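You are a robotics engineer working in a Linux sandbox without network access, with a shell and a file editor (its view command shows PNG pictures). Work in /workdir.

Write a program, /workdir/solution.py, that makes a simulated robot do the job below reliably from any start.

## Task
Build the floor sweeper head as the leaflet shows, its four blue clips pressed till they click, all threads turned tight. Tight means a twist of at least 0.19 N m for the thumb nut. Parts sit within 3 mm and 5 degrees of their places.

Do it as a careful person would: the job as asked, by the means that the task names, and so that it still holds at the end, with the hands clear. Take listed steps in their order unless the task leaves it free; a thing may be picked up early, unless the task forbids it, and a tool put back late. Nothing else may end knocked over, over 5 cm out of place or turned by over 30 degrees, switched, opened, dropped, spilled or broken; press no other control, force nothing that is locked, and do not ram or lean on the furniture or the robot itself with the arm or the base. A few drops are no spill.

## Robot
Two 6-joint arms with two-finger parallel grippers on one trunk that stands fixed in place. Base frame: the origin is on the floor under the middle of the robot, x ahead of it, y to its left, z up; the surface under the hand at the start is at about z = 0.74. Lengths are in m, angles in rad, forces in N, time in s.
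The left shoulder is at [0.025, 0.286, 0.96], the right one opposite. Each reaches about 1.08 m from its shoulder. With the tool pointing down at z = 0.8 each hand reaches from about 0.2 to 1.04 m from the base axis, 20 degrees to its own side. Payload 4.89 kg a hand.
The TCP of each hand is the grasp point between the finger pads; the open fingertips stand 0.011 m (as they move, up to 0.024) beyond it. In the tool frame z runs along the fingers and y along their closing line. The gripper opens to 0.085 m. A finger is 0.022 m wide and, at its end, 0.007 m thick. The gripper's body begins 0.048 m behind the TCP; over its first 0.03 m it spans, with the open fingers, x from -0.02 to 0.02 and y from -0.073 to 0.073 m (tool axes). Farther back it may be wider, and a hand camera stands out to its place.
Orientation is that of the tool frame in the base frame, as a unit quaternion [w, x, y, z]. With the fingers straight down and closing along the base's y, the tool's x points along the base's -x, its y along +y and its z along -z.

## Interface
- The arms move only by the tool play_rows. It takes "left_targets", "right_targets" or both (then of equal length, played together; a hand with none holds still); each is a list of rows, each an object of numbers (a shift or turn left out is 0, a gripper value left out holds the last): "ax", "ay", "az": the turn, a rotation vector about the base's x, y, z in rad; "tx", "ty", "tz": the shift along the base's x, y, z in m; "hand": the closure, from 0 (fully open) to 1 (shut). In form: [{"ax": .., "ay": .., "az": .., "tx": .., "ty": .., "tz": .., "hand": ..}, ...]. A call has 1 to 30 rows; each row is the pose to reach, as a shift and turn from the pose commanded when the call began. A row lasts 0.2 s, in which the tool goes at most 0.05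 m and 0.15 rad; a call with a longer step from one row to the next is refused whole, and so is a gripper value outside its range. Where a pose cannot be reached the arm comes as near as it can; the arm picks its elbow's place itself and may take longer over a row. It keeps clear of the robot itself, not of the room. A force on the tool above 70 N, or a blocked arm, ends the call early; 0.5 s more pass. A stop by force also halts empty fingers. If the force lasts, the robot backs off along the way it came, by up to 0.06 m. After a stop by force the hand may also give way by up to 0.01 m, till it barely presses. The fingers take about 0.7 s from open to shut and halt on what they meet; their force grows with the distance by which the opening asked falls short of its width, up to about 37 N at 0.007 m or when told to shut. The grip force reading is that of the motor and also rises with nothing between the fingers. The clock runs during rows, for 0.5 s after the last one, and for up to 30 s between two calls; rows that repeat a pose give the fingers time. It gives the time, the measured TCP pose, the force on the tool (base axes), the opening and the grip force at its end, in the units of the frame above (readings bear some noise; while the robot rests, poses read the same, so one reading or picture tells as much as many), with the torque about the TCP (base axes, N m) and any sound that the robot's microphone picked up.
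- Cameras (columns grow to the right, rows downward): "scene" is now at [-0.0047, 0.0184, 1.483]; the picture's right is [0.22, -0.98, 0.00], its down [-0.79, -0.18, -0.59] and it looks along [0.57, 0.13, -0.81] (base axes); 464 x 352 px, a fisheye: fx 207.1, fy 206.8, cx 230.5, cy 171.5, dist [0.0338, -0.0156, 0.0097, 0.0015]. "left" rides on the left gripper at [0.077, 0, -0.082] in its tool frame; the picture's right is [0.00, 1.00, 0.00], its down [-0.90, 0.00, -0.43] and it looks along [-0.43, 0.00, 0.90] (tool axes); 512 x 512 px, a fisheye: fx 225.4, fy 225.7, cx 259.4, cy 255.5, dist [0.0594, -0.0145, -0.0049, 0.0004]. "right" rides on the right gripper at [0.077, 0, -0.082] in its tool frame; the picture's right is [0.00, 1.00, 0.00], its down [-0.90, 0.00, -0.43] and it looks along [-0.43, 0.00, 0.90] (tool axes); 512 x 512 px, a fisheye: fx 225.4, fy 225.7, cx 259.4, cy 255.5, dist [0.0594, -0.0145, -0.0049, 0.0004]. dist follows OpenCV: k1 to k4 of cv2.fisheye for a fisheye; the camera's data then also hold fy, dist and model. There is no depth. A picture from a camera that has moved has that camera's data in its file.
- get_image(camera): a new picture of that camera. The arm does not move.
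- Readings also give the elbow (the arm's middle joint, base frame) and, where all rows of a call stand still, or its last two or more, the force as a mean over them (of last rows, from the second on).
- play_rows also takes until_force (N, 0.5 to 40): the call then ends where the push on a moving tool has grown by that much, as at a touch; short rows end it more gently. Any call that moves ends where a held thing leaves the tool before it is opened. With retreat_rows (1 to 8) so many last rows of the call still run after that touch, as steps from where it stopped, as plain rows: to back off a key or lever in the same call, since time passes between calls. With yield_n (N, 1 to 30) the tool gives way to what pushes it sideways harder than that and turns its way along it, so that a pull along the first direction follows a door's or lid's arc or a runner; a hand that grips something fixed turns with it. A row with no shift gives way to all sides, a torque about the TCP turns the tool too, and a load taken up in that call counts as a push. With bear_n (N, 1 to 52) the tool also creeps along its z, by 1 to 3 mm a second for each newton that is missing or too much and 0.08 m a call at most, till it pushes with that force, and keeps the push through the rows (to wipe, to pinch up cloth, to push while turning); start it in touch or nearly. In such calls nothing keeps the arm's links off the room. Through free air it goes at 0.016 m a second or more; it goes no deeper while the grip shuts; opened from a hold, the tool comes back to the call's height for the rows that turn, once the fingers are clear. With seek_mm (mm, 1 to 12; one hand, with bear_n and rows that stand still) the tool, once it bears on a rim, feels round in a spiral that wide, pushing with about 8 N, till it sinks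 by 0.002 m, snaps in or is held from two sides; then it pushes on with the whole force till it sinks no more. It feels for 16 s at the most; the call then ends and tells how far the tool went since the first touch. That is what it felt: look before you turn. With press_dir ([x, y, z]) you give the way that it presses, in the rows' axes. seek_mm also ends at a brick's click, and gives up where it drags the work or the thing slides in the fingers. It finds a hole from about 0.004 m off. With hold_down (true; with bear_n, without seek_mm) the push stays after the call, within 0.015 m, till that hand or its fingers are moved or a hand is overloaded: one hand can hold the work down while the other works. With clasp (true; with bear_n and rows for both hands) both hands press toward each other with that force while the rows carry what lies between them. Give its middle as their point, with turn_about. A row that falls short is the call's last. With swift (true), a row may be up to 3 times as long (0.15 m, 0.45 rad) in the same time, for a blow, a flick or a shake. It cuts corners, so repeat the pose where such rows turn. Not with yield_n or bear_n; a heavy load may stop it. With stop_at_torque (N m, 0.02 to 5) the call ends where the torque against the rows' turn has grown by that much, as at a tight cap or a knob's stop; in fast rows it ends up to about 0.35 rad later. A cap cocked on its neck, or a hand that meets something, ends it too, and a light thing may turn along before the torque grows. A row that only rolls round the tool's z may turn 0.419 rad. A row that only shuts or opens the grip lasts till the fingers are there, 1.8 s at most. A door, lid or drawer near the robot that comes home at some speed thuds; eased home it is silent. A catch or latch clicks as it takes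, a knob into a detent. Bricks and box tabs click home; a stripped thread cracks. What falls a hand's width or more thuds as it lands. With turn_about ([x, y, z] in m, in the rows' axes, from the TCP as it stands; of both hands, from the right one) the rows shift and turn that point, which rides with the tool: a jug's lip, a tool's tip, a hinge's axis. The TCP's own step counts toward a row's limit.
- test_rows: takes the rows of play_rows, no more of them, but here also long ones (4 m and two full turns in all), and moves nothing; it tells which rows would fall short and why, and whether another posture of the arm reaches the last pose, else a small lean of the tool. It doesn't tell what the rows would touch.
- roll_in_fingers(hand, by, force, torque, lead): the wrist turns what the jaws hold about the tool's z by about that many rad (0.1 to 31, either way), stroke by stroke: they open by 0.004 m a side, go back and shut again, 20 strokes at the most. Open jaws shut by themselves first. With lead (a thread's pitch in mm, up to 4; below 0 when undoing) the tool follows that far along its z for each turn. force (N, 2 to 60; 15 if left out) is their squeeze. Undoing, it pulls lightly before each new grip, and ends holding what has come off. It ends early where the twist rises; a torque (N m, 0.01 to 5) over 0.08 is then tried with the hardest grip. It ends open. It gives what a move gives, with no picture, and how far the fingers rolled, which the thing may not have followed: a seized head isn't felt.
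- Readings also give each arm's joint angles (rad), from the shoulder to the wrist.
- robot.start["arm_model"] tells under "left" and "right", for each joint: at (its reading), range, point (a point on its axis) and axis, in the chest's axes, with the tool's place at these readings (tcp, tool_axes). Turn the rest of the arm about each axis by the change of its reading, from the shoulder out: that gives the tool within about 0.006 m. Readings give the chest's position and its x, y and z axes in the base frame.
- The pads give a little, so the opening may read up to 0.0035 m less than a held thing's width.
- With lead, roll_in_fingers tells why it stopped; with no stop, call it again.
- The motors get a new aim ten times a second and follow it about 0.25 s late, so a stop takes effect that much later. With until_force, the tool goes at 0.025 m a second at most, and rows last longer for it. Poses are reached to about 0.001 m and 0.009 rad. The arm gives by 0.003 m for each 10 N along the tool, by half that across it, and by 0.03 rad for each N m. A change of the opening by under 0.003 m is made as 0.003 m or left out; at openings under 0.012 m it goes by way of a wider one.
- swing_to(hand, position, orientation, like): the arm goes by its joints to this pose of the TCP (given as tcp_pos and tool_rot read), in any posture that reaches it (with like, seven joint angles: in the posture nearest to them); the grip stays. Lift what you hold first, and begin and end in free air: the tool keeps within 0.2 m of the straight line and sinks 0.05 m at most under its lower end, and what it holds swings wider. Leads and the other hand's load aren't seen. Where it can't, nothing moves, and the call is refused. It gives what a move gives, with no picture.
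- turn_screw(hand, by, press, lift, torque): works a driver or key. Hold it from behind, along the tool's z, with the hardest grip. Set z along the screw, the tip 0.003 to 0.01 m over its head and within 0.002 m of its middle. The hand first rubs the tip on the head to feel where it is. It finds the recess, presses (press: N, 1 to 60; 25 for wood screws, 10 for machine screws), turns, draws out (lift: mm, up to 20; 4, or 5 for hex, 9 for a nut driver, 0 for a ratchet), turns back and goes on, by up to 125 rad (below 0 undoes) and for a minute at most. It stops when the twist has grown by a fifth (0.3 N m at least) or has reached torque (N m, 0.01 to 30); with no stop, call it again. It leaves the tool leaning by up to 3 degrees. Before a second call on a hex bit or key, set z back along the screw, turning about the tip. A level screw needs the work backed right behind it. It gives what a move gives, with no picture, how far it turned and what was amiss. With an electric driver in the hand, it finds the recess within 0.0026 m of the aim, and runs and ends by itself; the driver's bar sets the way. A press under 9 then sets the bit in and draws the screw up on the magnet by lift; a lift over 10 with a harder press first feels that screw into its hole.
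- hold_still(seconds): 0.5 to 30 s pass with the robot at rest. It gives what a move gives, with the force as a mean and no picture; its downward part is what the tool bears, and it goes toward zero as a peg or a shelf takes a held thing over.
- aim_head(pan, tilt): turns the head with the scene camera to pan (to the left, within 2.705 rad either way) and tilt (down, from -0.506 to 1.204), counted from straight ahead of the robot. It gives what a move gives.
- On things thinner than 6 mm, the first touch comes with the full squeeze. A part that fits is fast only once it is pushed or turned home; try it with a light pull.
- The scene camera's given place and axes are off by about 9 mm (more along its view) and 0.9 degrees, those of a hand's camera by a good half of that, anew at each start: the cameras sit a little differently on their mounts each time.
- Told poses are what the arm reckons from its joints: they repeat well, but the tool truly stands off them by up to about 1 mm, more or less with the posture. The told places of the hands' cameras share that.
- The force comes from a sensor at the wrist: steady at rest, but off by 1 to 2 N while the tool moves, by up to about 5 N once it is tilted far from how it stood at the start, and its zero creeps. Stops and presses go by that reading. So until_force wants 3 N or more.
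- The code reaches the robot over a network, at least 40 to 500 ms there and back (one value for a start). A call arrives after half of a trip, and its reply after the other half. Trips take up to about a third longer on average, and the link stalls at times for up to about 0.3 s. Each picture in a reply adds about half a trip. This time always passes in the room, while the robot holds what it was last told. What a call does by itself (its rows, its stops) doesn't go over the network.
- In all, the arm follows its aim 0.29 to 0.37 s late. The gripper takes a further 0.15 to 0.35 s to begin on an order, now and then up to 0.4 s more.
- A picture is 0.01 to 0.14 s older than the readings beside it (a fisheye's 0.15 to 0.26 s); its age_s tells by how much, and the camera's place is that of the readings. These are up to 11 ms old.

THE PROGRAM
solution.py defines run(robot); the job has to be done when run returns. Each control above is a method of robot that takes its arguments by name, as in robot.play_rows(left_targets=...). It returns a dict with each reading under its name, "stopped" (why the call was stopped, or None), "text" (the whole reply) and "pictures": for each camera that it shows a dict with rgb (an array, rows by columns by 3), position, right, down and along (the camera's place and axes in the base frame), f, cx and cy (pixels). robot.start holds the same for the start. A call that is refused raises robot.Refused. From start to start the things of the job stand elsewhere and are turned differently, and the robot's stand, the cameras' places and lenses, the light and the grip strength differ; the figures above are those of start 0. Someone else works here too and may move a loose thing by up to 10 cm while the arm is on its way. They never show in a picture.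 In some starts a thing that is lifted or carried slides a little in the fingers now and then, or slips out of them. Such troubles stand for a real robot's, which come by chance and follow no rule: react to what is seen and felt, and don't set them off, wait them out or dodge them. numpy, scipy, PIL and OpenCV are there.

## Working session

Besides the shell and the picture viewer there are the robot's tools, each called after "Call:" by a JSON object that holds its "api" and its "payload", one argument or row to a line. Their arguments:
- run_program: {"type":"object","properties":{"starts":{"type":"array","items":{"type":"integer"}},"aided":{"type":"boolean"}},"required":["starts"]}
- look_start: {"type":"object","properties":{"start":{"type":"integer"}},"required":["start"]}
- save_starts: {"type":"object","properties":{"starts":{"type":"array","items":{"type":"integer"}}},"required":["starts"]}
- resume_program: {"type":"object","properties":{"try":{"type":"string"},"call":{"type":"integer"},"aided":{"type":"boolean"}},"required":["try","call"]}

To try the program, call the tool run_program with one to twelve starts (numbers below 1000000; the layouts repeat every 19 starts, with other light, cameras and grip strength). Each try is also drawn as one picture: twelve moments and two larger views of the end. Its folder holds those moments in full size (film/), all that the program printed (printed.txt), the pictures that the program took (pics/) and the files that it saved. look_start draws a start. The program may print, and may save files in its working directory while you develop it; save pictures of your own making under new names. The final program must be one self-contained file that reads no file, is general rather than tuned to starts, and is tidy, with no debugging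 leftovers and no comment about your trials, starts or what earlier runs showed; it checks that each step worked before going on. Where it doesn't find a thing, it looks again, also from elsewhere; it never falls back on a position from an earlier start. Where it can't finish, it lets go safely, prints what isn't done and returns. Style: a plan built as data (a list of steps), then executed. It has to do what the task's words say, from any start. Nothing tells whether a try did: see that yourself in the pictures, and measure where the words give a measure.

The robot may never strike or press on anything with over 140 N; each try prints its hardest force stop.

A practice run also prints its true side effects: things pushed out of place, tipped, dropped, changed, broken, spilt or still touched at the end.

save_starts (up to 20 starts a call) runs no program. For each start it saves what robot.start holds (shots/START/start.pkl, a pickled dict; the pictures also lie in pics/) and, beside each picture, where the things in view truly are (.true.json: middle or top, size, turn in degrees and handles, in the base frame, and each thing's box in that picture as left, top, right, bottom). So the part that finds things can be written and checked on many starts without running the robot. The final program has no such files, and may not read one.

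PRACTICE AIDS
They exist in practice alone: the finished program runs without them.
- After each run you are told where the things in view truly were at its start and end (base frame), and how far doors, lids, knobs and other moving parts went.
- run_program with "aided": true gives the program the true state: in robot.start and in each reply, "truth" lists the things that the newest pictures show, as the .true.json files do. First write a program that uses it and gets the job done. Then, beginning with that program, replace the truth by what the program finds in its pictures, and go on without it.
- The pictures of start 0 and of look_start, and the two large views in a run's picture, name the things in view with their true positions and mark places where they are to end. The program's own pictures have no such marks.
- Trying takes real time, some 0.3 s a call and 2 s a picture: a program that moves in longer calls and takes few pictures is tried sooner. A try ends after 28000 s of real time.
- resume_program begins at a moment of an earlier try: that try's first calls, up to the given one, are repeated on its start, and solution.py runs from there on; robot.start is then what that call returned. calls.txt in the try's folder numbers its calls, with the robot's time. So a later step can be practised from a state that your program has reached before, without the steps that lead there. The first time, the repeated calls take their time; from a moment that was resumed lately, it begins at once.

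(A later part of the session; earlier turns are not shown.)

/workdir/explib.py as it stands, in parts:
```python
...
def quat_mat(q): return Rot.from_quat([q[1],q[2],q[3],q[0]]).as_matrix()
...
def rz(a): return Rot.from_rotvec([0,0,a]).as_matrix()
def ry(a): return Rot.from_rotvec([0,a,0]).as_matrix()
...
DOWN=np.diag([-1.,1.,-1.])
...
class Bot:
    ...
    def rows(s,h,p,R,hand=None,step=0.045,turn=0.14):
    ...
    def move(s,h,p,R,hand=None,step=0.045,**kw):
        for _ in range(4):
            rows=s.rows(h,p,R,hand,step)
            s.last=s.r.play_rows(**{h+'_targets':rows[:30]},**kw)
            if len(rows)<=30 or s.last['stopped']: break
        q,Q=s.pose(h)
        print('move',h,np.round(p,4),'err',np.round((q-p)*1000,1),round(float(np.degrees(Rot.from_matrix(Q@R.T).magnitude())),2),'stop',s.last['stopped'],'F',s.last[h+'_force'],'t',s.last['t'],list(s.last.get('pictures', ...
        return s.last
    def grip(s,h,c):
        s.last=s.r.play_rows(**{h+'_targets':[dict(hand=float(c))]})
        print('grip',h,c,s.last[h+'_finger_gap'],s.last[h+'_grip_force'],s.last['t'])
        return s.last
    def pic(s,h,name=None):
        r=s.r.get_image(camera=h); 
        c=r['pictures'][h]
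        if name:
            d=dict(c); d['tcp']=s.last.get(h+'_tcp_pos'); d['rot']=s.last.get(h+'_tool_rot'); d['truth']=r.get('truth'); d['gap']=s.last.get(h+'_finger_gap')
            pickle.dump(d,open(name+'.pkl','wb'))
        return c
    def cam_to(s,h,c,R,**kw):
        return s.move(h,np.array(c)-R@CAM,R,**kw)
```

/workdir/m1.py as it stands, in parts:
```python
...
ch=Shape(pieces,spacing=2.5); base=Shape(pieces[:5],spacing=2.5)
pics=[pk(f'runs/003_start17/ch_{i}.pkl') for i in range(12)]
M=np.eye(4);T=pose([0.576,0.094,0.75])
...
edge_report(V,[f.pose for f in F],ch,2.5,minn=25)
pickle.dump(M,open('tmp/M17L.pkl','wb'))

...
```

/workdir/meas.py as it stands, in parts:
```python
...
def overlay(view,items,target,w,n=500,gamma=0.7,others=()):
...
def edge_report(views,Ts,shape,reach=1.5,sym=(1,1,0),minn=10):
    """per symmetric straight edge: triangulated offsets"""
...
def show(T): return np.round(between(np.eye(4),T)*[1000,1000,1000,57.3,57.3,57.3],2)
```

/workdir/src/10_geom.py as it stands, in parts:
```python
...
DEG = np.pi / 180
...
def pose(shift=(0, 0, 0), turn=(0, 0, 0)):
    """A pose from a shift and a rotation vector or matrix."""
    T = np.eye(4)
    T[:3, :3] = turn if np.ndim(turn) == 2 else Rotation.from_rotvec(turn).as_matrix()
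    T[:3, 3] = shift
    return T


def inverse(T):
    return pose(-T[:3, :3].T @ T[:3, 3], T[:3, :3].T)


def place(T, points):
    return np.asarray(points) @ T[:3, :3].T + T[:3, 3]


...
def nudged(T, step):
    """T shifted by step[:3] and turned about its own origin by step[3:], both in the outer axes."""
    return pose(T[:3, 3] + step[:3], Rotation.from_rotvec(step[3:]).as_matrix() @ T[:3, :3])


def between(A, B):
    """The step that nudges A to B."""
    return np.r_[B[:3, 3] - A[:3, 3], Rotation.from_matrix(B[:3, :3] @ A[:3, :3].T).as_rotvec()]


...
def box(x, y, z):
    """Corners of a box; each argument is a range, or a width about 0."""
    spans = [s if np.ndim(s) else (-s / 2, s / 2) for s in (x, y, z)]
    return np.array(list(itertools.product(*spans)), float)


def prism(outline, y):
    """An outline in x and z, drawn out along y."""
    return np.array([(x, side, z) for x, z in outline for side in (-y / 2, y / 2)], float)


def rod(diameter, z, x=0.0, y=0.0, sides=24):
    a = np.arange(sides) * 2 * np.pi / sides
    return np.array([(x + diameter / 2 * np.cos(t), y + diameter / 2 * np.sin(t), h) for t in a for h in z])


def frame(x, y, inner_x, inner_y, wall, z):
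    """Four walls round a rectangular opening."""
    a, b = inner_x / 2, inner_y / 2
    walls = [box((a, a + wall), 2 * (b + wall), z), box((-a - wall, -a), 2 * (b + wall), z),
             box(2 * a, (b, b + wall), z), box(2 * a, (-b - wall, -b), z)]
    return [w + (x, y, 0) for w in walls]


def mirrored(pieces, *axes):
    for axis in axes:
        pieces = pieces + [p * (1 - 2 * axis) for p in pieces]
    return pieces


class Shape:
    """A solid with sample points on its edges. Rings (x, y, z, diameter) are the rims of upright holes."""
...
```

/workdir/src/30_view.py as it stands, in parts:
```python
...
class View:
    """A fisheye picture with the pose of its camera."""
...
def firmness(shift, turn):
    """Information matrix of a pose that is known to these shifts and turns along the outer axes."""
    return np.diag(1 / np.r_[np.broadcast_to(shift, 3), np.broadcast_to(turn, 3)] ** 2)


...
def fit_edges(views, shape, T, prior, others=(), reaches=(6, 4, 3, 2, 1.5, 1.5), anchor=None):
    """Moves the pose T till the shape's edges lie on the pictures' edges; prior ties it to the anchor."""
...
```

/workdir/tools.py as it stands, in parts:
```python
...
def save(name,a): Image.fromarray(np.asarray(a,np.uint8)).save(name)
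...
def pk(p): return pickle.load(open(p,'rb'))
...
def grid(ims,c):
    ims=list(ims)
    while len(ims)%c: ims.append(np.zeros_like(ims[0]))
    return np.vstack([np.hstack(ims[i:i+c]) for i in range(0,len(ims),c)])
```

View /workdir/tmp/a.png

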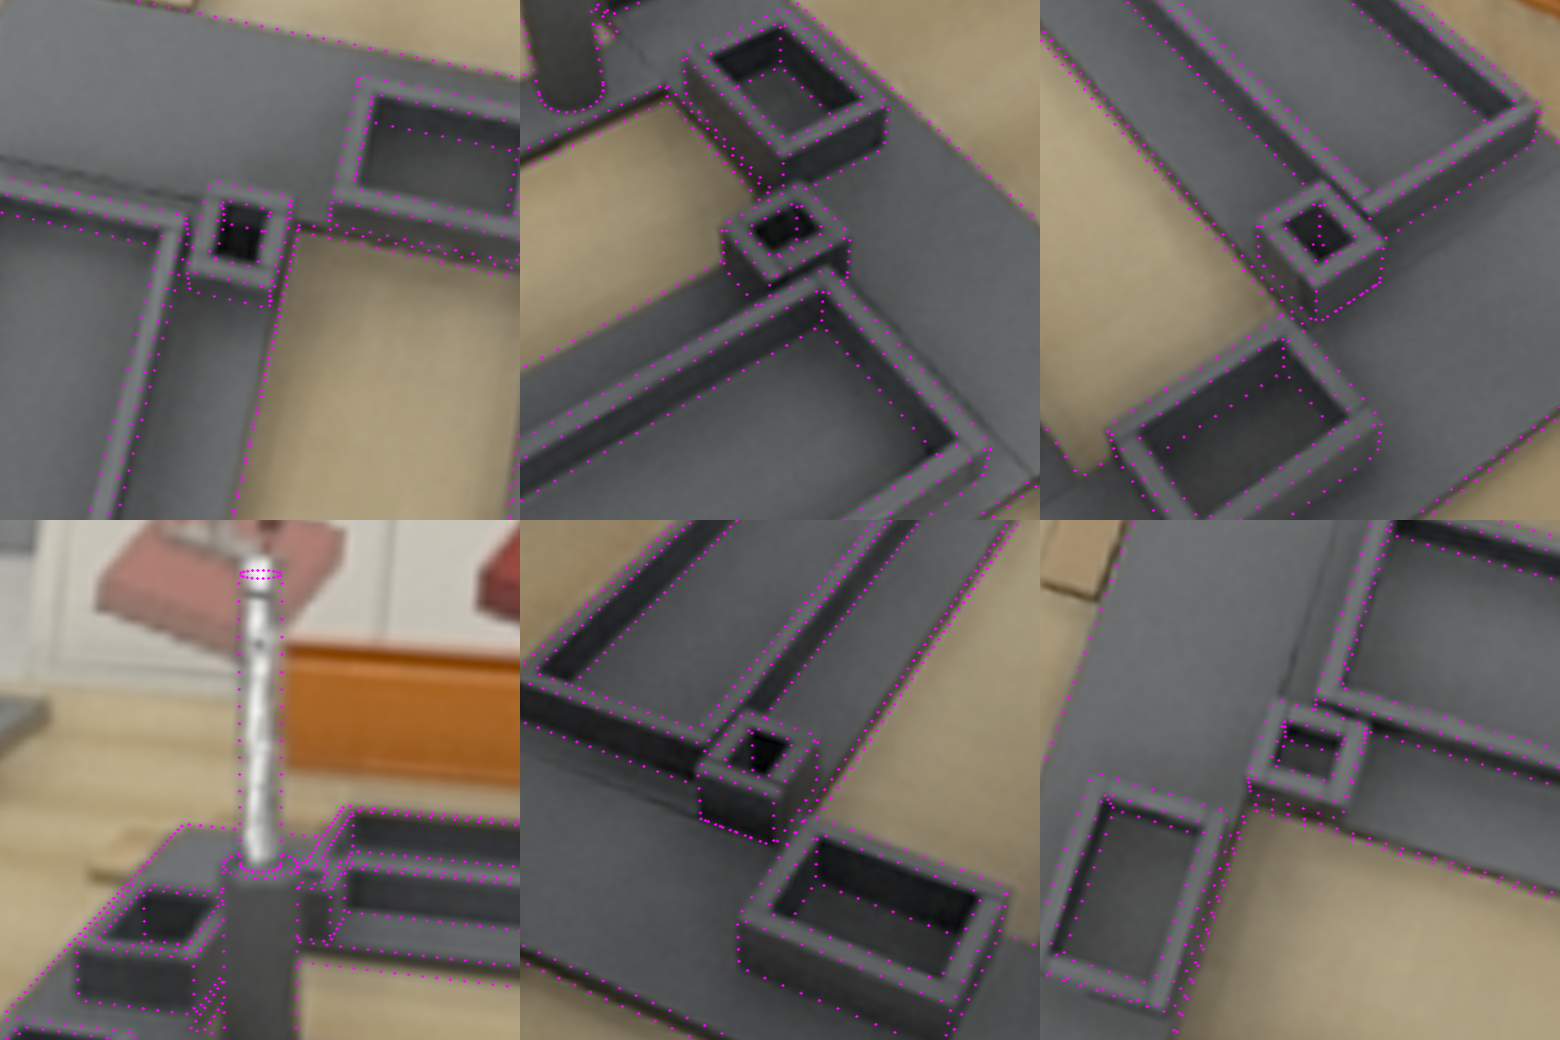

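```bash
cd /workdir; cat > src/20_models.py <<'EOF'


# ---------------------------------------------------------------- the kit
# Every shape stands on z = 0 as it does in the finished head, with y along the rollers.

ALONG_Y = Rotation.from_rotvec(X * np.pi / 2).as_matrix()

PLATE_PIECES = (mirrored([box(200, (69, 100), (0, 4))], Y) + mirrored([box((46, 100), 138, (0, 4))], X)
                + [box(16, 138, (0, 4))])
PLATE = Shape(PLATE_PIECES, spacing=5)
CHASSIS = Shape(PLATE_PIECES
                + mirrored(frame(27.25, 80, 23.2, 15.2, 2.6, (4, 14)) + frame(53.3, 62, 7, 9, 2.7, (4, 14)), X, Y)
                + mirrored(frame(78.85, 0, 29.3, 121.3, 2.7, (4, 13)), X)
                + mirrored([rod(10.5, (4, 36.5), 0, 55), rod(5.6, (36.5, 82), 0, 55)], Y), spacing=4)
BLOCK = Shape([box(22, 14, (0, 10))]
              + mirrored([prism([(3.5, 10), (11, 10), (11, 26), (6, 26), (3.5, 23.5)], 14)], X), spacing=1.5)
CLIP = Shape([box(29, 16, (7, 16)), box(5.6, 12, (0, 7))]
             + mirrored([prism([(11.5, 7), (14.5, 7), (14.5, 0), (13, 0), (11.5, 1.5)], 14)], X), spacing=1.5)
ROLLER = Shape([rod(35, (-68, 68)) @ ALONG_Y + (0, 0, 17.5), rod(5, (-86, 86)) @ ALONG_Y + (0, 0, 17.5)], spacing=3)
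COMB = Shape([box(8, 132, (16, 30)), box(2, 104, (3, 16))] + mirrored([box(6, (58, 66), (0, 16))], Y), spacing=2.5)
BIN = Shape([box(28, 120, (0, 2))] + frame(0, 0, 24, 116, 2, (2, 28)), spacing=3)
HOOD = Shape([box(200, 200, (0, 45)), box(30, 140, (45, 57))], [(0, y, 57, 7) for y in (-55, 55)], spacing=5)
BRACKET = Shape([box(26, 140, (0, 6)), rod(24, (6, 48))], [(0, -55, 6, 7), (0, 55, 6, 7), (0, 0, 48, 18)], spacing=3)
NUT = Shape([rod(24, (0, 13), sides=16)], [(0, 0, 13, 6)], spacing=1.5)
EOF
sed -i "1s|.*|exec(open('/workdir/src/10_geom.py').read()); exec(open('/workdir/src/20_models.py').read()); exec(open('/workdir/src/30_view.py').read())|" meas.py
cat > m2.py <<'EOF'
from meas import *
import sys,glob
np.set_printoptions(suppress=True,linewidth=200)
M=pk('tmp/M17L.pkl')
D='runs/003_start17/'
S={'block':(BLOCK,[0.467,0.267],-14,0.05),'clip':(CLIP,[0.471,-0.303],142,0.05),'nut':(NUT,[0.596,-0.316],0,0.05),'comb':(COMB,[0.641,-0.141],0,0.16),
'roller':(ROLLER,[0.506,-0.141],0,0.2),'box':(BIN,[0.746,0.134],0,0.15),'bracket':(BRACKET,[0.686,0.269],90,0.16),'hood':(HOOD,[0.729,0.481],13,0.32)}
ims=[]
for n in sys.argv[1:]:
    sh,xy,yaw,w=S[n]
    V=[View(pk(f),M) for f in sorted(glob.glob(D+n+'_*.pkl'))]
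    T=pose([*xy,0.75+(0.0025 if n=='roller' else 0)],Z*yaw*DEG)
    if n=='hood': T=nudged(T,np.r_[0,0,-0.002,-0.05,0.01,0])
    f=fit_edges(V,sh,T,firmness(0.003,0.03),reaches=(10,8,6,4,3,2,2))
    print(n,show(f.pose),f.support)
    F=[fit_edges([v],sh,f.pose,firmness(0.0007,0.002),reaches=(3,2,2)) for v in V]
    print([np.round(between(f.pose,g.pose)[:3]*1000,1).tolist() for g in F])
    edge_report(V,[g.pose for g in F],sh,3,minn=8)
    ims+=[overlay(v,[(sh,g.pose)],place(g.pose,sh.middle),w,400 if w<0.1 else 800) for v,g in list(zip(V,F))[:4 if w<0.1 else 2]]
save('tmp/a.png',grid(ims,4 if w<0.1 else 2))
EOF
python3 m2.py block clip nut
```

```text
block [466.78 267.3  750.12   0.01  -0.23 -14.2 ] 0.46913883318801985
[[-0.1, -0.7, 0.1], [0.1, 0.1, -0.1], [-0.2, -0.3, -0.1], [0.2, -0.4, -0.1]]
x (  7.00,  0.00) -> (  7.08,  0.27) sd 0.25 0.34 n   23 in 0.65
x (  7.00, 10.00) -> (  7.21, 11.23) sd 0.18 0.16 n   15 in 0.65
x (  7.00, 26.00) -> (  7.08, 25.88) sd 0.10 0.14 n   39 in 0.54
y (  3.50, 10.00) -> (  3.59, 10.07) sd 0.22 1.23 n   13 in 0.29
y (  3.50, 23.50) -> (  3.38, 22.54) sd 0.12 0.14 n   45 in 0.52
y (  6.00, 26.00) -> (  5.99, 26.04) sd 0.07 0.09 n   56 in 0.68
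y ( 11.00,  0.00) -> ( 11.04,  0.19) sd 0.21 0.31 n   20 in 0.85
y ( 11.00, 26.00) -> ( 10.96, 25.91) sd 0.08 0.09 n   54 in 0.66
z (  3.50,  7.00) -> (  3.57,  6.85) sd 0.11 0.14 n   43 in 0.44
z ( 11.00,  7.00) -> ( 11.01,  7.05) sd 0.07 0.06 n   95 in 0.54
clip [ 470.58 -302.74  750.17   -0.14   -0.79  142.24] 0.5295949674398005
[[0.5, -0.3, -0.5], [-0.1, 0.1, -0.1], [0.4, -0.1, -0.0]]
x (  8.00,  7.00) -> (  7.91,  6.87) sd 0.28 0.30 n   26 in 0.70
x (  8.00, 16.00) -> (  7.96, 16.00) sd 0.06 0.06 n   94 in 0.72
y ( 14.50,  0.00) -> ( 14.56,  0.11) sd 0.51 0.64 n   12 in 0.71
y ( 14.50, 16.00) -> ( 14.45, 16.07) sd 0.09 0.11 n   51 in 0.71
z (  2.80,  6.00) -> (  2.89,  5.91) sd 0.19 0.35 n    8 in 0.49
z ( 11.50,  7.00) -> ( 11.72,  7.14) sd 0.20 0.23 n    8 in 0.60
z ( 14.50,  7.00) -> ( 14.60,  7.00) sd 0.13 0.12 n   24 in 0.71
z ( 14.50,  8.00) -> ( 14.38,  7.74) sd 0.11 0.12 n   32 in 0.63
nut [ 594.67 -315.63  753.28   -1.72   -2.43   -0.1 ] 0.2821707858578641
[[-0.2, 0.2, 0.1], [-0.0, -0.1, 0.1]]
```

View /workdir/tmp/a.png

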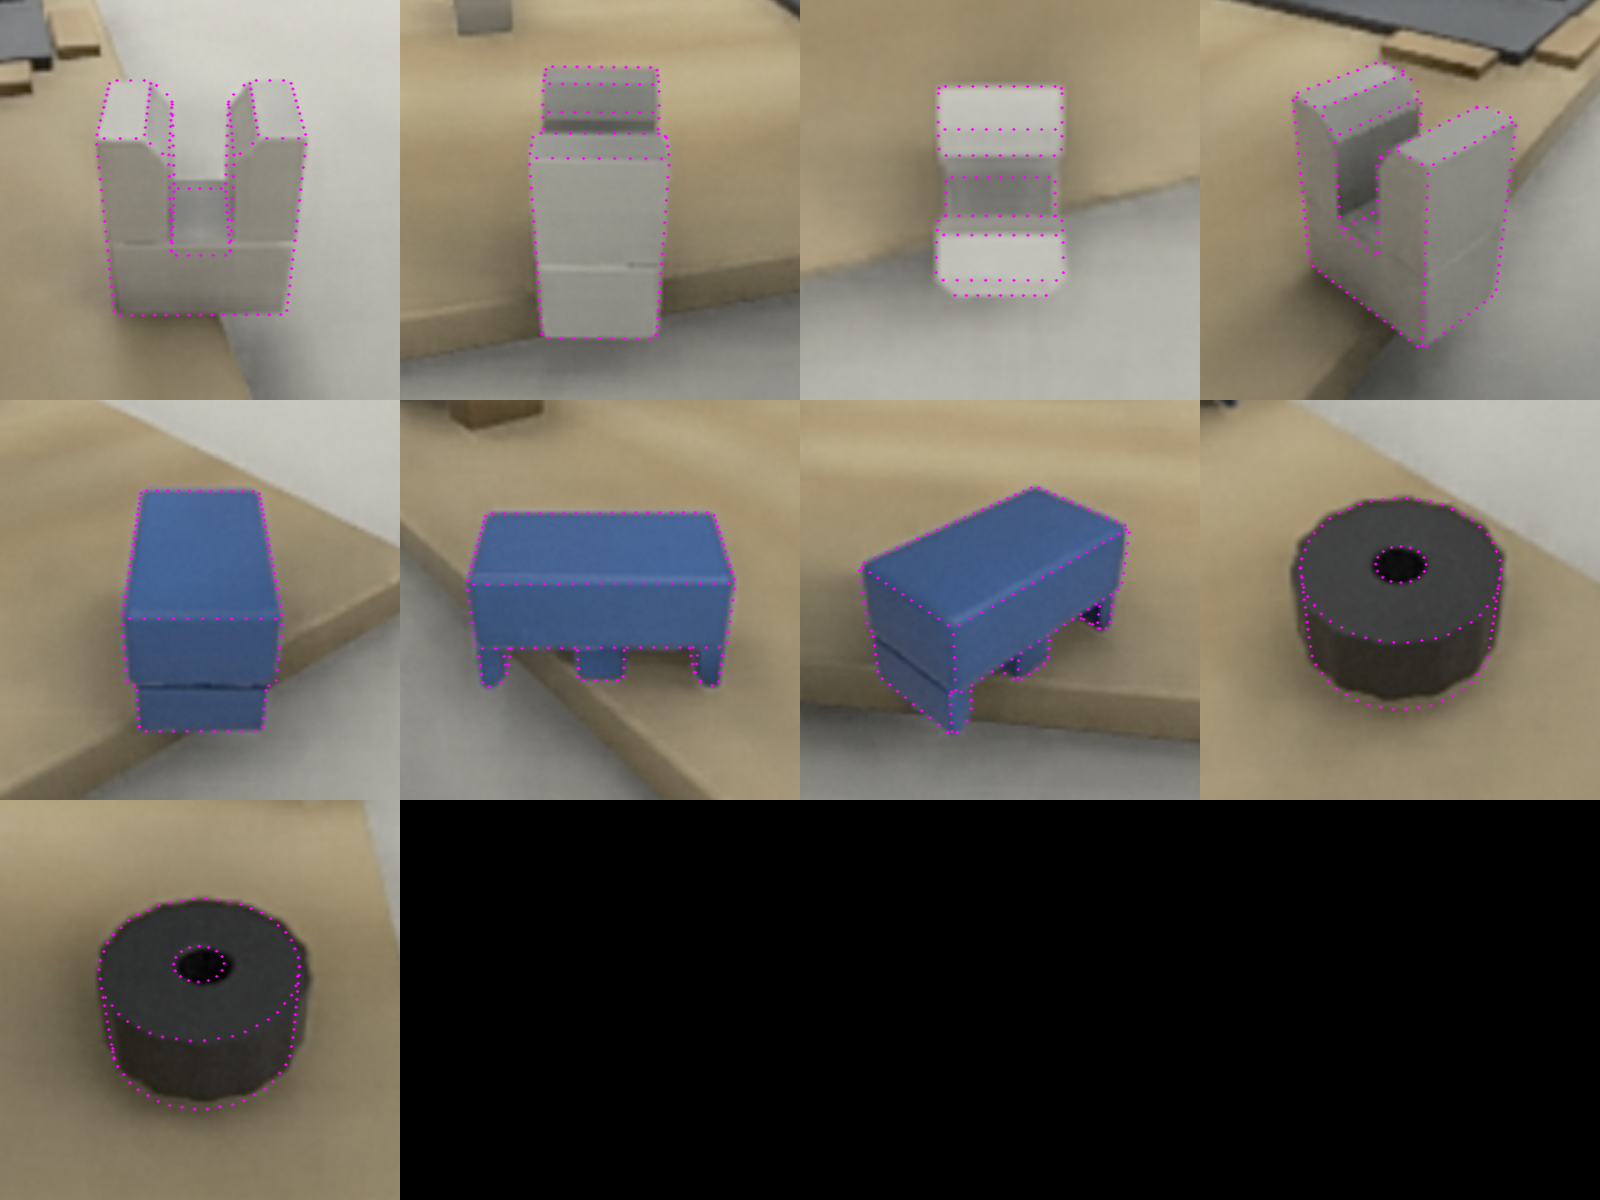

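```bash
cd /workdir; python3 - <<'EOF'
from tools import *
import glob
seen={}
for f in glob.glob('runs/003_start17/*.pkl'):
    for t in (pk(f).get('truth') or []):
        if isinstance(t,dict): seen[t['name']]=t
for t in seen.values(): print({k:v for k,v in t.items() if k!='box'})
s=open('src/20_models.py').read()
s=s.replace("box(22, 14, (0, 10))]","box(22, 14, (0, 11.3))]").replace("[(3.5, 10), (11, 10), (11, 26), (6, 26), (3.5, 23.5)]","[(3.4, 11.3), (11, 11.3), (11, 26), (6, 26), (3.4, 22.6)]")
s=s.replace("(11.5, 7), (14.5, 7), (14.5, 0), (13, 0), (11.5, 1.5)","(11.6, 7), (14.5, 7), (14.5, 0), (13, 0), (11.6, 2.2)")
s=s.replace("rod(24, (0, 13), sides=16)], [(0, 0, 13, 6)]","rod(25.6, (0, 14), sides=24)], [(0, 0, 14, 6.4)]")
open('src/20_models.py','w').write(s)
EOF
python3 m2.py nut; python3 m2.py comb roller box bracket hood; python3 -c "
from PIL import Image
im=Image.open('/workdir/tmp/a.png'); import numpy as np
a=np.array(im); from tools import *
t=[a[800*(i//2):800*(i//2)+800,800*(i%2):800*(i%2)+800] for i in range(10)]
save('tmp/a.png',np.vstack([np.hstack([t[1][200:600],t[3][200:600]]),np.hstack([t[4][200:600],t[6][150:550]]),np.hstack([t[8][150:650],t[9][150:650]])]))"
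```

```text
{'name': 'bearing block', 'centre': [0.506, 0.348, 0.763], 'size': [0.014, 0.022, 0.026], 'yaw': -80.0, 'tilt': 0, 'foot_top_z': [0.75, 0.776]}
{'name': 'brush roller', 'centre': [0.576, -0.141, 0.77], 'size': [0.172, 0.035, 0.035], 'yaw': -90.0, 'tilt': 11, 'foot_top_z': [0.749, 0.791]}
{'name': 'roller comb', 'centre': [0.686, -0.141, 0.765], 'size': [0.132, 0.008, 0.03], 'yaw': -90.0, 'tilt': 0, 'foot_top_z': [0.75, 0.78]}
{'name': 'dust box', 'centre': [0.731, 0.013, 0.764], 'size': [0.12, 0.028, 0.028], 'yaw': 109.0, 'tilt': 0, 'foot_top_z': [0.75, 0.778]}
{'name': 'sweeper hood', 'centre': [0.729, 0.481, 0.777], 'size': [0.2, 0.2, 0.057], 'yaw': 103.0, 'tilt': 3, 'foot_top_z': [0.74, 0.814]}
{'name': 'pole bracket', 'centre': [0.686, 0.269, 0.774], 'size': [0.14, 0.026, 0.048], 'yaw': 0.0, 'tilt': 0, 'foot_top_z': [0.75, 0.798]}
{'name': 'bearing clip', 'centre': [0.769, -0.259, 0.758], 'size': [0.016, 0.029, 0.016], 'yaw': 139.0, 'tilt': 0, 'foot_top_z': [0.75, 0.766]}
{'name': 'thumb nut', 'centre': [0.596, -0.316, 0.757], 'size': [0.026, 0.026, 0.015], 'yaw': -53.0, 'tilt': 0, 'foot_top_z': [0.75, 0.765]}
nut [ 595.2  -315.91  751.14   -0.1    -0.6    -0.05] 0.4904685635347409
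[[-0.2, 0.2, 0.2], [-0.3, -0.1, 0.2]]
comb [ 641.67 -140.55  748.94   -0.6    -0.7    -0.78] 0.4442176877771296
[[0.3, 0.1, -0.3], [-0.7, 0.2, 0.6]]
x ( 66.00, 30.00) -> ( 66.04, 30.36) sd 0.29 0.42 n   11 in 0.72
y (  1.00,  3.00) -> (  0.86,  3.25) sd 0.54 0.79 n   56 in 0.42
y (  4.00, 16.00) -> (  3.97, 15.95) sd 0.71 1.01 n   30 in 0.18
y (  4.00, 30.00) -> (  3.92, 29.97) sd 0.05 0.05 n  173 in 0.79
z (  3.00, 58.00) -> (  3.13, 57.95) sd 0.53 0.32 n   14 in 0.25
z (  3.00, 66.00) -> (  3.27, 66.13) sd 0.71 0.55 n   12 in 0.31
z (  4.00, 66.00) -> (  4.31, 65.82) sd 0.34 0.26 n   22 in 0.69
roller [ 505.5  -141.4   753.15    0.72   -0.29    1.01] 0.4491935922079419
[[0.0, 0.0, -0.0], [-0.1, -0.1, 0.1]]
box [746.23 133.79 749.7   -0.4   -1.02  -0.2 ] 0.4003656964226124
[[0.2, -0.1, 0.0], [-0.2, -0.4, -0.3], [-0.1, 0.2, 0.1]]
x ( 58.00,  2.00) -> ( 58.30,  2.47) sd 0.64 1.09 n   14 in 0.38
x ( 58.00, 28.00) -> ( 57.38, 28.14) sd 0.16 0.36 n   43 in 0.72
x ( 60.00, 28.00) -> ( 60.31, 27.98) sd 0.23 0.45 n   47 in 0.60
y ( 12.00,  2.00) -> ( 12.87,  1.55) sd 0.18 0.99 n   80 in 0.32
y ( 12.00, 28.00) -> ( 11.04, 28.26) sd 0.06 0.18 n  203 in 0.64
y ( 14.00,  0.00) -> ( 14.08,  0.06) sd 0.32 1.14 n   53 in 0.76
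y ( 14.00, 28.00) -> ( 13.98, 28.15) sd 0.07 0.19 n  179 in 0.69
z ( 12.00, 58.00) -> ( 11.96, 57.99) sd 0.34 0.32 n   37 in 0.36
z ( 14.00, 60.00) -> ( 14.12, 60.06) sd 0.40 0.52 n   24 in 0.63
bracket [685.31 268.96 751.6   -1.78   0.91  90.12] 0.37877001201897437
[[-0.1, -0.4, -0.2], [0.1, 0.1, -0.6]]
x ( 70.00,  0.00) -> ( 68.88,  0.20) sd 0.30 1.39 n    8 in 0.78
x ( 70.00,  6.00) -> ( 69.95,  6.05) sd 0.16 0.42 n   20 in 0.60
y ( 13.00,  0.00) -> ( 13.57, -0.37) sd 0.78 1.20 n   17 in 0.56
y ( 13.00,  6.00) -> ( 12.70,  6.30) sd 0.08 0.15 n  114 in 0.56
hood [727.63 479.35 746.31  -2.38   2.42  12.61] 0.48935287165938723
[[0.0, -0.1, -0.2], [-0.2, 0.1, 0.1], [0.1, 0.2, 0.4], [0.1, -0.1, -0.2]]
x (100.00,  0.00) -> ( 99.92,  1.67) sd 0.32 0.81 n   46 in 0.61
x (100.00, 45.00) -> (100.04, 45.02) sd 0.08 0.11 n  282 in 0.75
y (  3.50, 57.00) -> (  3.12, 56.81) sd 0.45 1.12 n   14 in 0.23
y ( 15.00, 45.00) -> ( 14.05, 44.01) sd 0.23 0.30 n   63 in 0.65
y ( 15.00, 57.00) -> ( 15.94, 58.91) sd 0.11 0.17 n  133 in 0.67
y (100.00,  0.00) -> (100.13,  2.59) sd 0.28 0.69 n   63 in 0.65
y (100.00, 45.00) -> (100.08, 44.88) sd 0.09 0.11 n  276 in 0.74
z (100.00,100.00) -> (100.32, 99.70) sd 0.17 0.18 n   58 in 0.62
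```

View /workdir/tmp/a.png

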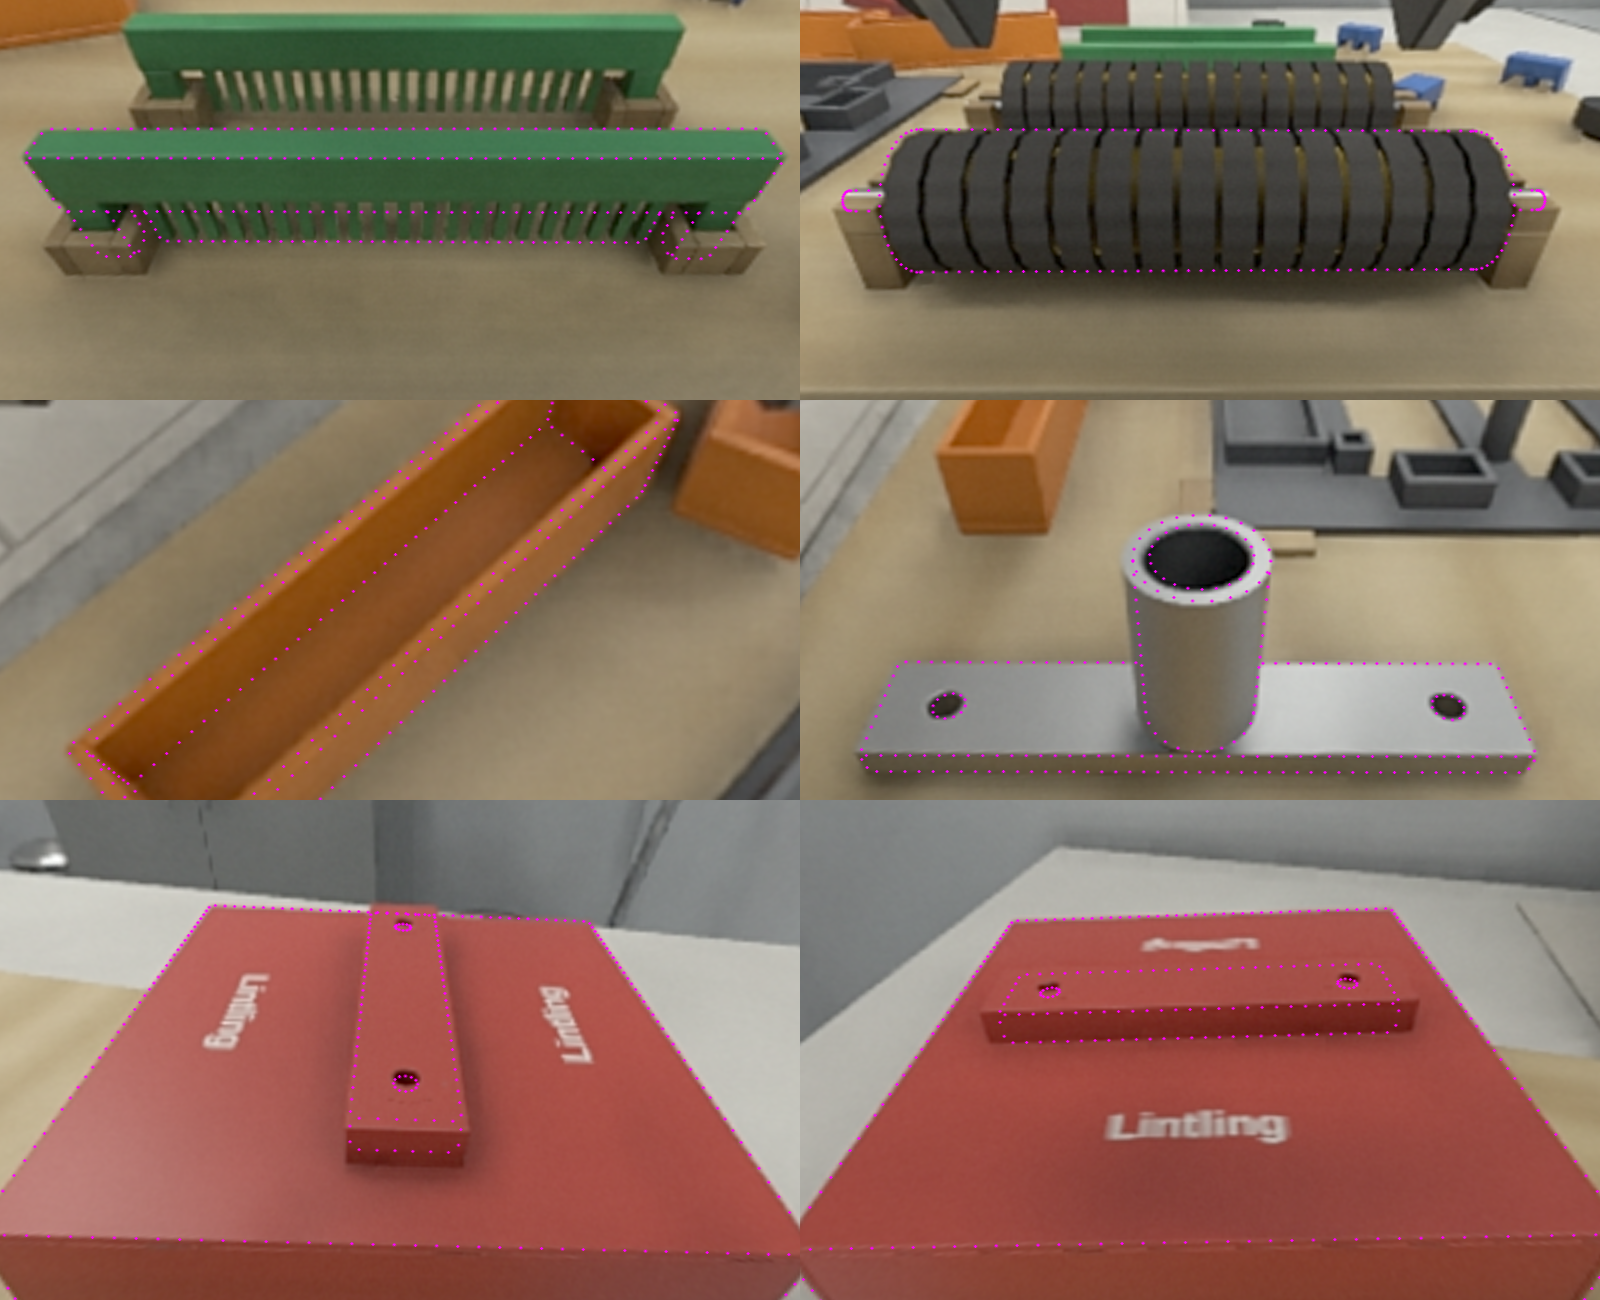

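```bash
cd /workdir; python3 - <<'EOF'
s=open('src/20_models.py').read()
s=s.replace("box(8, 132, (16, 30)), box(2, 104, (3, 16))] + mirrored([box(6, (58, 66), (0, 16))]","box(8, 132, (18, 30)), box(2, 103, (4, 18))] + mirrored([box(6, (58, 66), (0, 18))]")
s=s.replace("box(28, 120, (0, 2))] + frame(0, 0, 24, 116, 2, (2, 28))","box(28, 120, (0, 2.5))] + frame(0, 0, 22.6, 114.6, 2.7, (2.5, 28))")
s=s.replace("box(200, 200, (0, 45)), box(30, 140, (45, 57))","box(200, 200, (0, 43)), box(30, 152, (43, 57))")
s=s.replace("rod(24, (6, 48))","rod(25.9, (6, 48))").replace("(0, 0, 48, 18)","(0, 0, 48, 19)")
s=s.replace("rod(25.6, (0, 14), sides=24)], [(0, 0, 14, 6.4)]","rod(25.7, (0, 15), sides=24)], [(0, 0, 15, 6.4)]")
open('src/20_models.py','w').write(s)
EOF
python3 m2.py hood box bracket | cut -c1-80
cat > m3.py <<'EOF'
from meas import *
from explib import quat_mat
np.set_printoptions(suppress=True,linewidth=200)
M=pk('tmp/M17L.pkl')
def tip(g): return 11+np.sqrt(57.5**2-(g/2-5.7)**2)-44
ims=[]
for n in ['0','0.6','1.0']:
    p=pk(f'runs/003_start17/fing_{n}.pkl'); g=p['gap']*1000; t=tip(g)
    sh=Shape(mirrored([box(22,(g/2,g/2+7),(t-37.5,t))],Y))
    v=View(p,M); T=pose(p['tcp'],quat_mat(p['rot']))
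    print(show(inverse(T)@v.told),show(inverse(T)@v.pose))
    f=fit_edges([v],sh,T,firmness(0.003,0.003))
    print(n,g,show(inverse(T)@f.pose),f.support)
    ims.append(overlay(v,[(sh,T)],place(T,[0,0,-0.01]),0.2,530,0.4))
    ims.append(overlay(v,[(sh,T)],place(T,[0,g/2000,t/1000-0.015]),0.06,530,0.4))
save('tmp/a.png',grid(ims[::2]+ims[1::2],3))
EOF
python3 m3.py
```

```text
hood [727.66 479.35 748.26  -2.41   2.38  12.61] 0.6047357564625935
[[0.1, -0.1, -0.1], [-0.0, 0.2, 0.1], [0.2, 0.3, 0.4], [-0.1, -0.3, -0.1]]
x ( 76.00, 57.00) -> ( 75.96, 56.94) sd 0.22 0.26 n   30 in 0.74
x (100.00,  0.00) -> (100.03,  0.13) sd 0.28 0.72 n   46 in 0.86
x (100.00, 43.00) -> (100.06, 43.04) sd 0.08 0.11 n  271 in 0.77
y (  3.50, 57.00) -> (  3.45, 57.30) sd 0.38 0.48 n   15 in 0.52
y ( 15.00, 43.00) -> ( 14.04, 42.11) sd 0.22 0.27 n   68 in 0.76
y ( 15.00, 57.00) -> ( 15.90, 57.03) sd 0.10 0.17 n  145 in 0.61
y (100.00,  0.00) -> ( 99.94,  0.37) sd 0.23 0.59 n   63 in 0.90
y (100.00, 43.00) -> (100.05, 42.89) sd 0.09 0.11 n  276 in 0.76
z ( 15.00, 76.00) -> ( 15.39, 76.26) sd 0.42 0.42 n   17 in 0.55
z (100.00,100.00) -> (100.17, 99.86) sd 0.16 0.16 n   59 in 0.78
box [745.77 133.95 750.43   0.13  -0.49  -0.06] 0.5702002968079357
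[[0.4, 0.0, -0.2], [-0.1, -0.2, -0.3], [-0.0, -0.0, -0.1]]
x ( 57.30,  2.50) -> ( 57.71,  3.22) sd 0.60 1.09 n   13 in 0.34
x ( 57.30, 28.00) -> ( 57.31, 28.07) sd 0.15 0.33 n   43 in 0.89
x ( 60.00, 28.00) -> ( 60.13, 28.06) sd 0.21 0.42 n   47 in 0.71
y ( 11.30,  2.50) -> ( 11.20,  3.01) sd 0.19 0.73 n   71 in 0.42
y ( 11.30, 28.00) -> ( 11.06, 27.89) sd 0.06 0.16 n  203 in 0.74
y ( 14.00,  0.00) -> ( 13.94,  0.09) sd 0.33 1.13 n   53 in 0.76
y ( 14.00, 28.00) -> ( 13.97, 27.86) sd 0.07 0.18 n  179 in 0.76
z ( 11.30, 57.30) -> ( 11.63, 57.60) sd 0.36 0.33 n   31 in 0.36
z ( 14.00, 60.00) -> ( 14.09, 59.90) sd 0.37 0.44 n   23 in 0.75
bracket [685.34 268.19 750.68  -0.81   1.29  89.2 ] 0.43187382896848364
[[0.0, -0.5, -0.3], [-0.1, 0.1, -0.8]]
x ( 70.00,  6.00) -> ( 69.89,  6.34) sd 0.16 0.46 n   20 in 0.56
y ( 13.00,  0.00) -> ( 13.73, -0.48) sd 0.79 1.19 n   17 in 0.45
y ( 13.00,  6.00) -> ( 12.84,  6.11) sd 0.08 0.15 n  111 in 0.56
[ 77.51  -0.14 -81.77 -19.98 -19.94  88.34] [ 74.48   0.07 -74.16 -20.09 -20.72  88.69]
0 85.1 [ 1.03  0.11 -1.2  -0.02  0.    0.02] 0.49617813887503054
[ 77.51  -0.14 -81.87 -19.99 -19.95  88.34] [ 74.48   0.07 -74.26 -20.09 -20.72  88.69]
0.6 34.3 [ 0.85  0.07 -1.18  0.01 -0.    0.01] 0.45533142289132933
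[ 77.51  -0.14 -81.87 -19.99 -19.95  88.34] [ 74.48   0.07 -74.26 -20.09 -20.72  88.69]
1.0 0.0 [-1.93 -1.   -0.43  0.01 -0.   -0.  ] 0.30305316547189565
```

View /workdir/tmp/a.png

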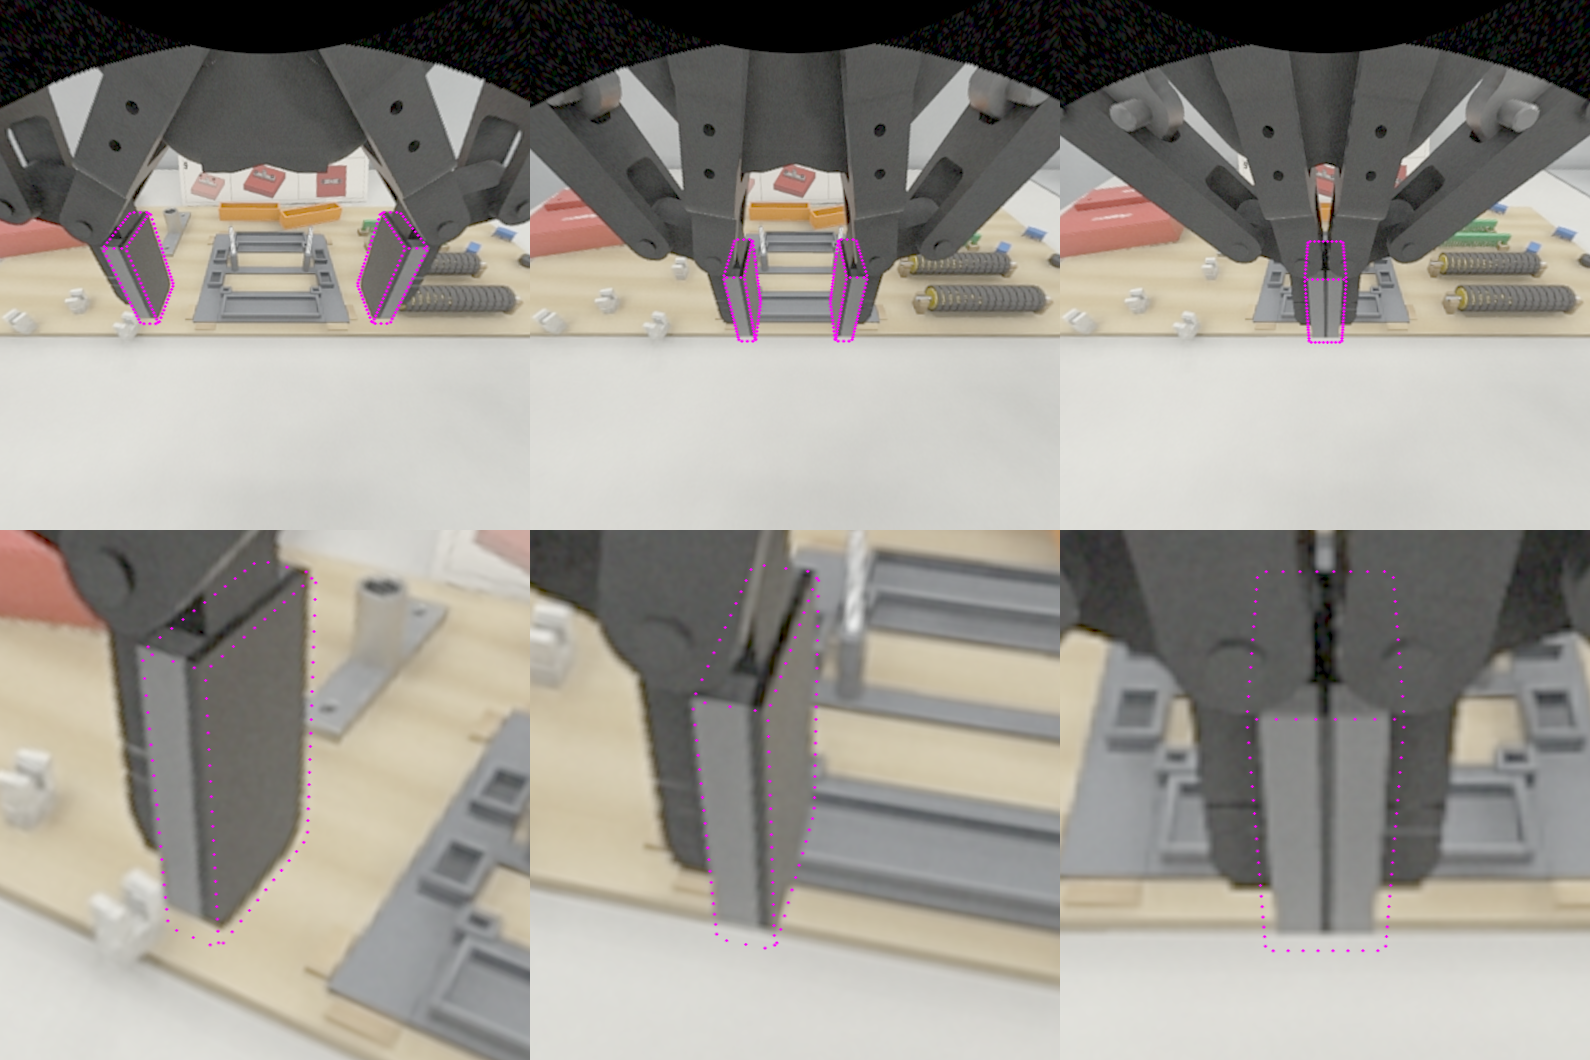

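```bash
cd /workdir; python3 - <<'EOF'
s=open('src/20_models.py').read()
s=s.replace("box(30, 152, (43, 57))","box(31, 152, (43, 57))").replace("box(28, 120, (0, 2.5))] + frame(0, 0, 22.6, 114.6, 2.7, (2.5, 28))","box(28, 120, (0, 3))] + frame(0, 0, 22.2, 114.2, 2.9, (3, 28))")
open('src/20_models.py','w').write(s)
EOF
cat > exp3.py <<'EOF'
def rel(b,h,rows,**kw):
    p0,R0=b.pose(h); t0=b.last['t']
    b.last=b.r.play_rows(**{h+'_targets':rows},**kw)
    p,R=b.pose(h)
    print('rel',rows[-1],len(rows),kw,'-> d',np.round((p-p0)*1000,1),np.round(np.degrees(Rot.from_matrix(R@R0.T).as_rotvec()),2),'z',p[2],'F',b.last[h+'_force'],b.last.get(h+'_mean force'),'stop',b.last['stopped'],'dt',round(b.last['t']-t0,1))
def run(robot):
    b=Bot(robot)
    b.move('right',[0.5,-0.3,1.0],DOWN)
    b.move('left',[0.5,0.1,1.0],rz(-np.pi/2)@DOWN)
    R=rz(np.pi/2)@ry(-np.radians(65))@DOWN
    b.cam_to('right',[0.5,-0.10,1.02],R)
    for c in (0,0.65,1.0):
        b.grip('left',c); b.pic('right',f'side_{c}'); pickle.dump({k:v for k,v in b.last.items() if k!='pictures'},open(f'st_{c}.pkl','wb'))
    b.grip('left',0.65)
    b.move('left',[0.5,0.1,1.0],DOWN)
    b.pic('right','side_y'); pickle.dump({k:v for k,v in b.last.items() if k!='pictures'},open(f'st_y.pkl','wb'))
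    b.move('right',[0.5,-0.3,1.0],DOWN)
    b.move('left',[0.6,0.35,0.85],DOWN,hand=1.0)
    for i in range(3): rel(b,'left',[dict(tx=0.0)]*2)
    for d in (0.0002,0.0002,0.0002,-0.0005,-0.0005,0.001,0.001,-0.001,0.003,-0.003):
        rel(b,'left',[dict(tx=d,ty=d)]*2)
    for d in (0.002,0.002,-0.004,0.008,-0.008):
        rel(b,'left',[dict(az=d,ax=d)]*2)
    for d in (-0.01,-0.01,0.01,0.01,-0.02):
        rel(b,'left',[dict(tz=d)]*2)
    b.move('left',[0.6,0.35,0.785],DOWN)
    rel(b,'left',[dict(tz=-0.002*i) for i in range(1,10)],until_force=3)
    print(b.last['text'])
    for i in range(2): rel(b,'left',[dict(tx=0.0)]*2)
    for i in range(5): rel(b,'left',[dict(tz=-0.001)]*3)
    for i in range(8): rel(b,'left',[dict(tz=0.001)]*3)
    rel(b,'left',[dict(tz=0.01)])
    rel(b,'left',[dict(tz=-0.02)],until_force=3)
    rel(b,'left',[dict(tx=0.0)]*2)
    rel(b,'left',[dict(tz=0.01)])
    rel(b,'left',[dict(tz=-0.001*i) for i in range(1,21)],until_force=3)
    rel(b,'left',[dict(tx=0.0)]*2)
    rel(b,'left',[dict(tx=0.0)]*8,bear_n=10)
    print(b.last['text'])
    rel(b,'left',[dict(tx=0.0)]*2)
    rel(b,'left',[dict(tz=0.03)])
EOF
cat explib.py exp3.py > solution.py
```

```text
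(no output)
```

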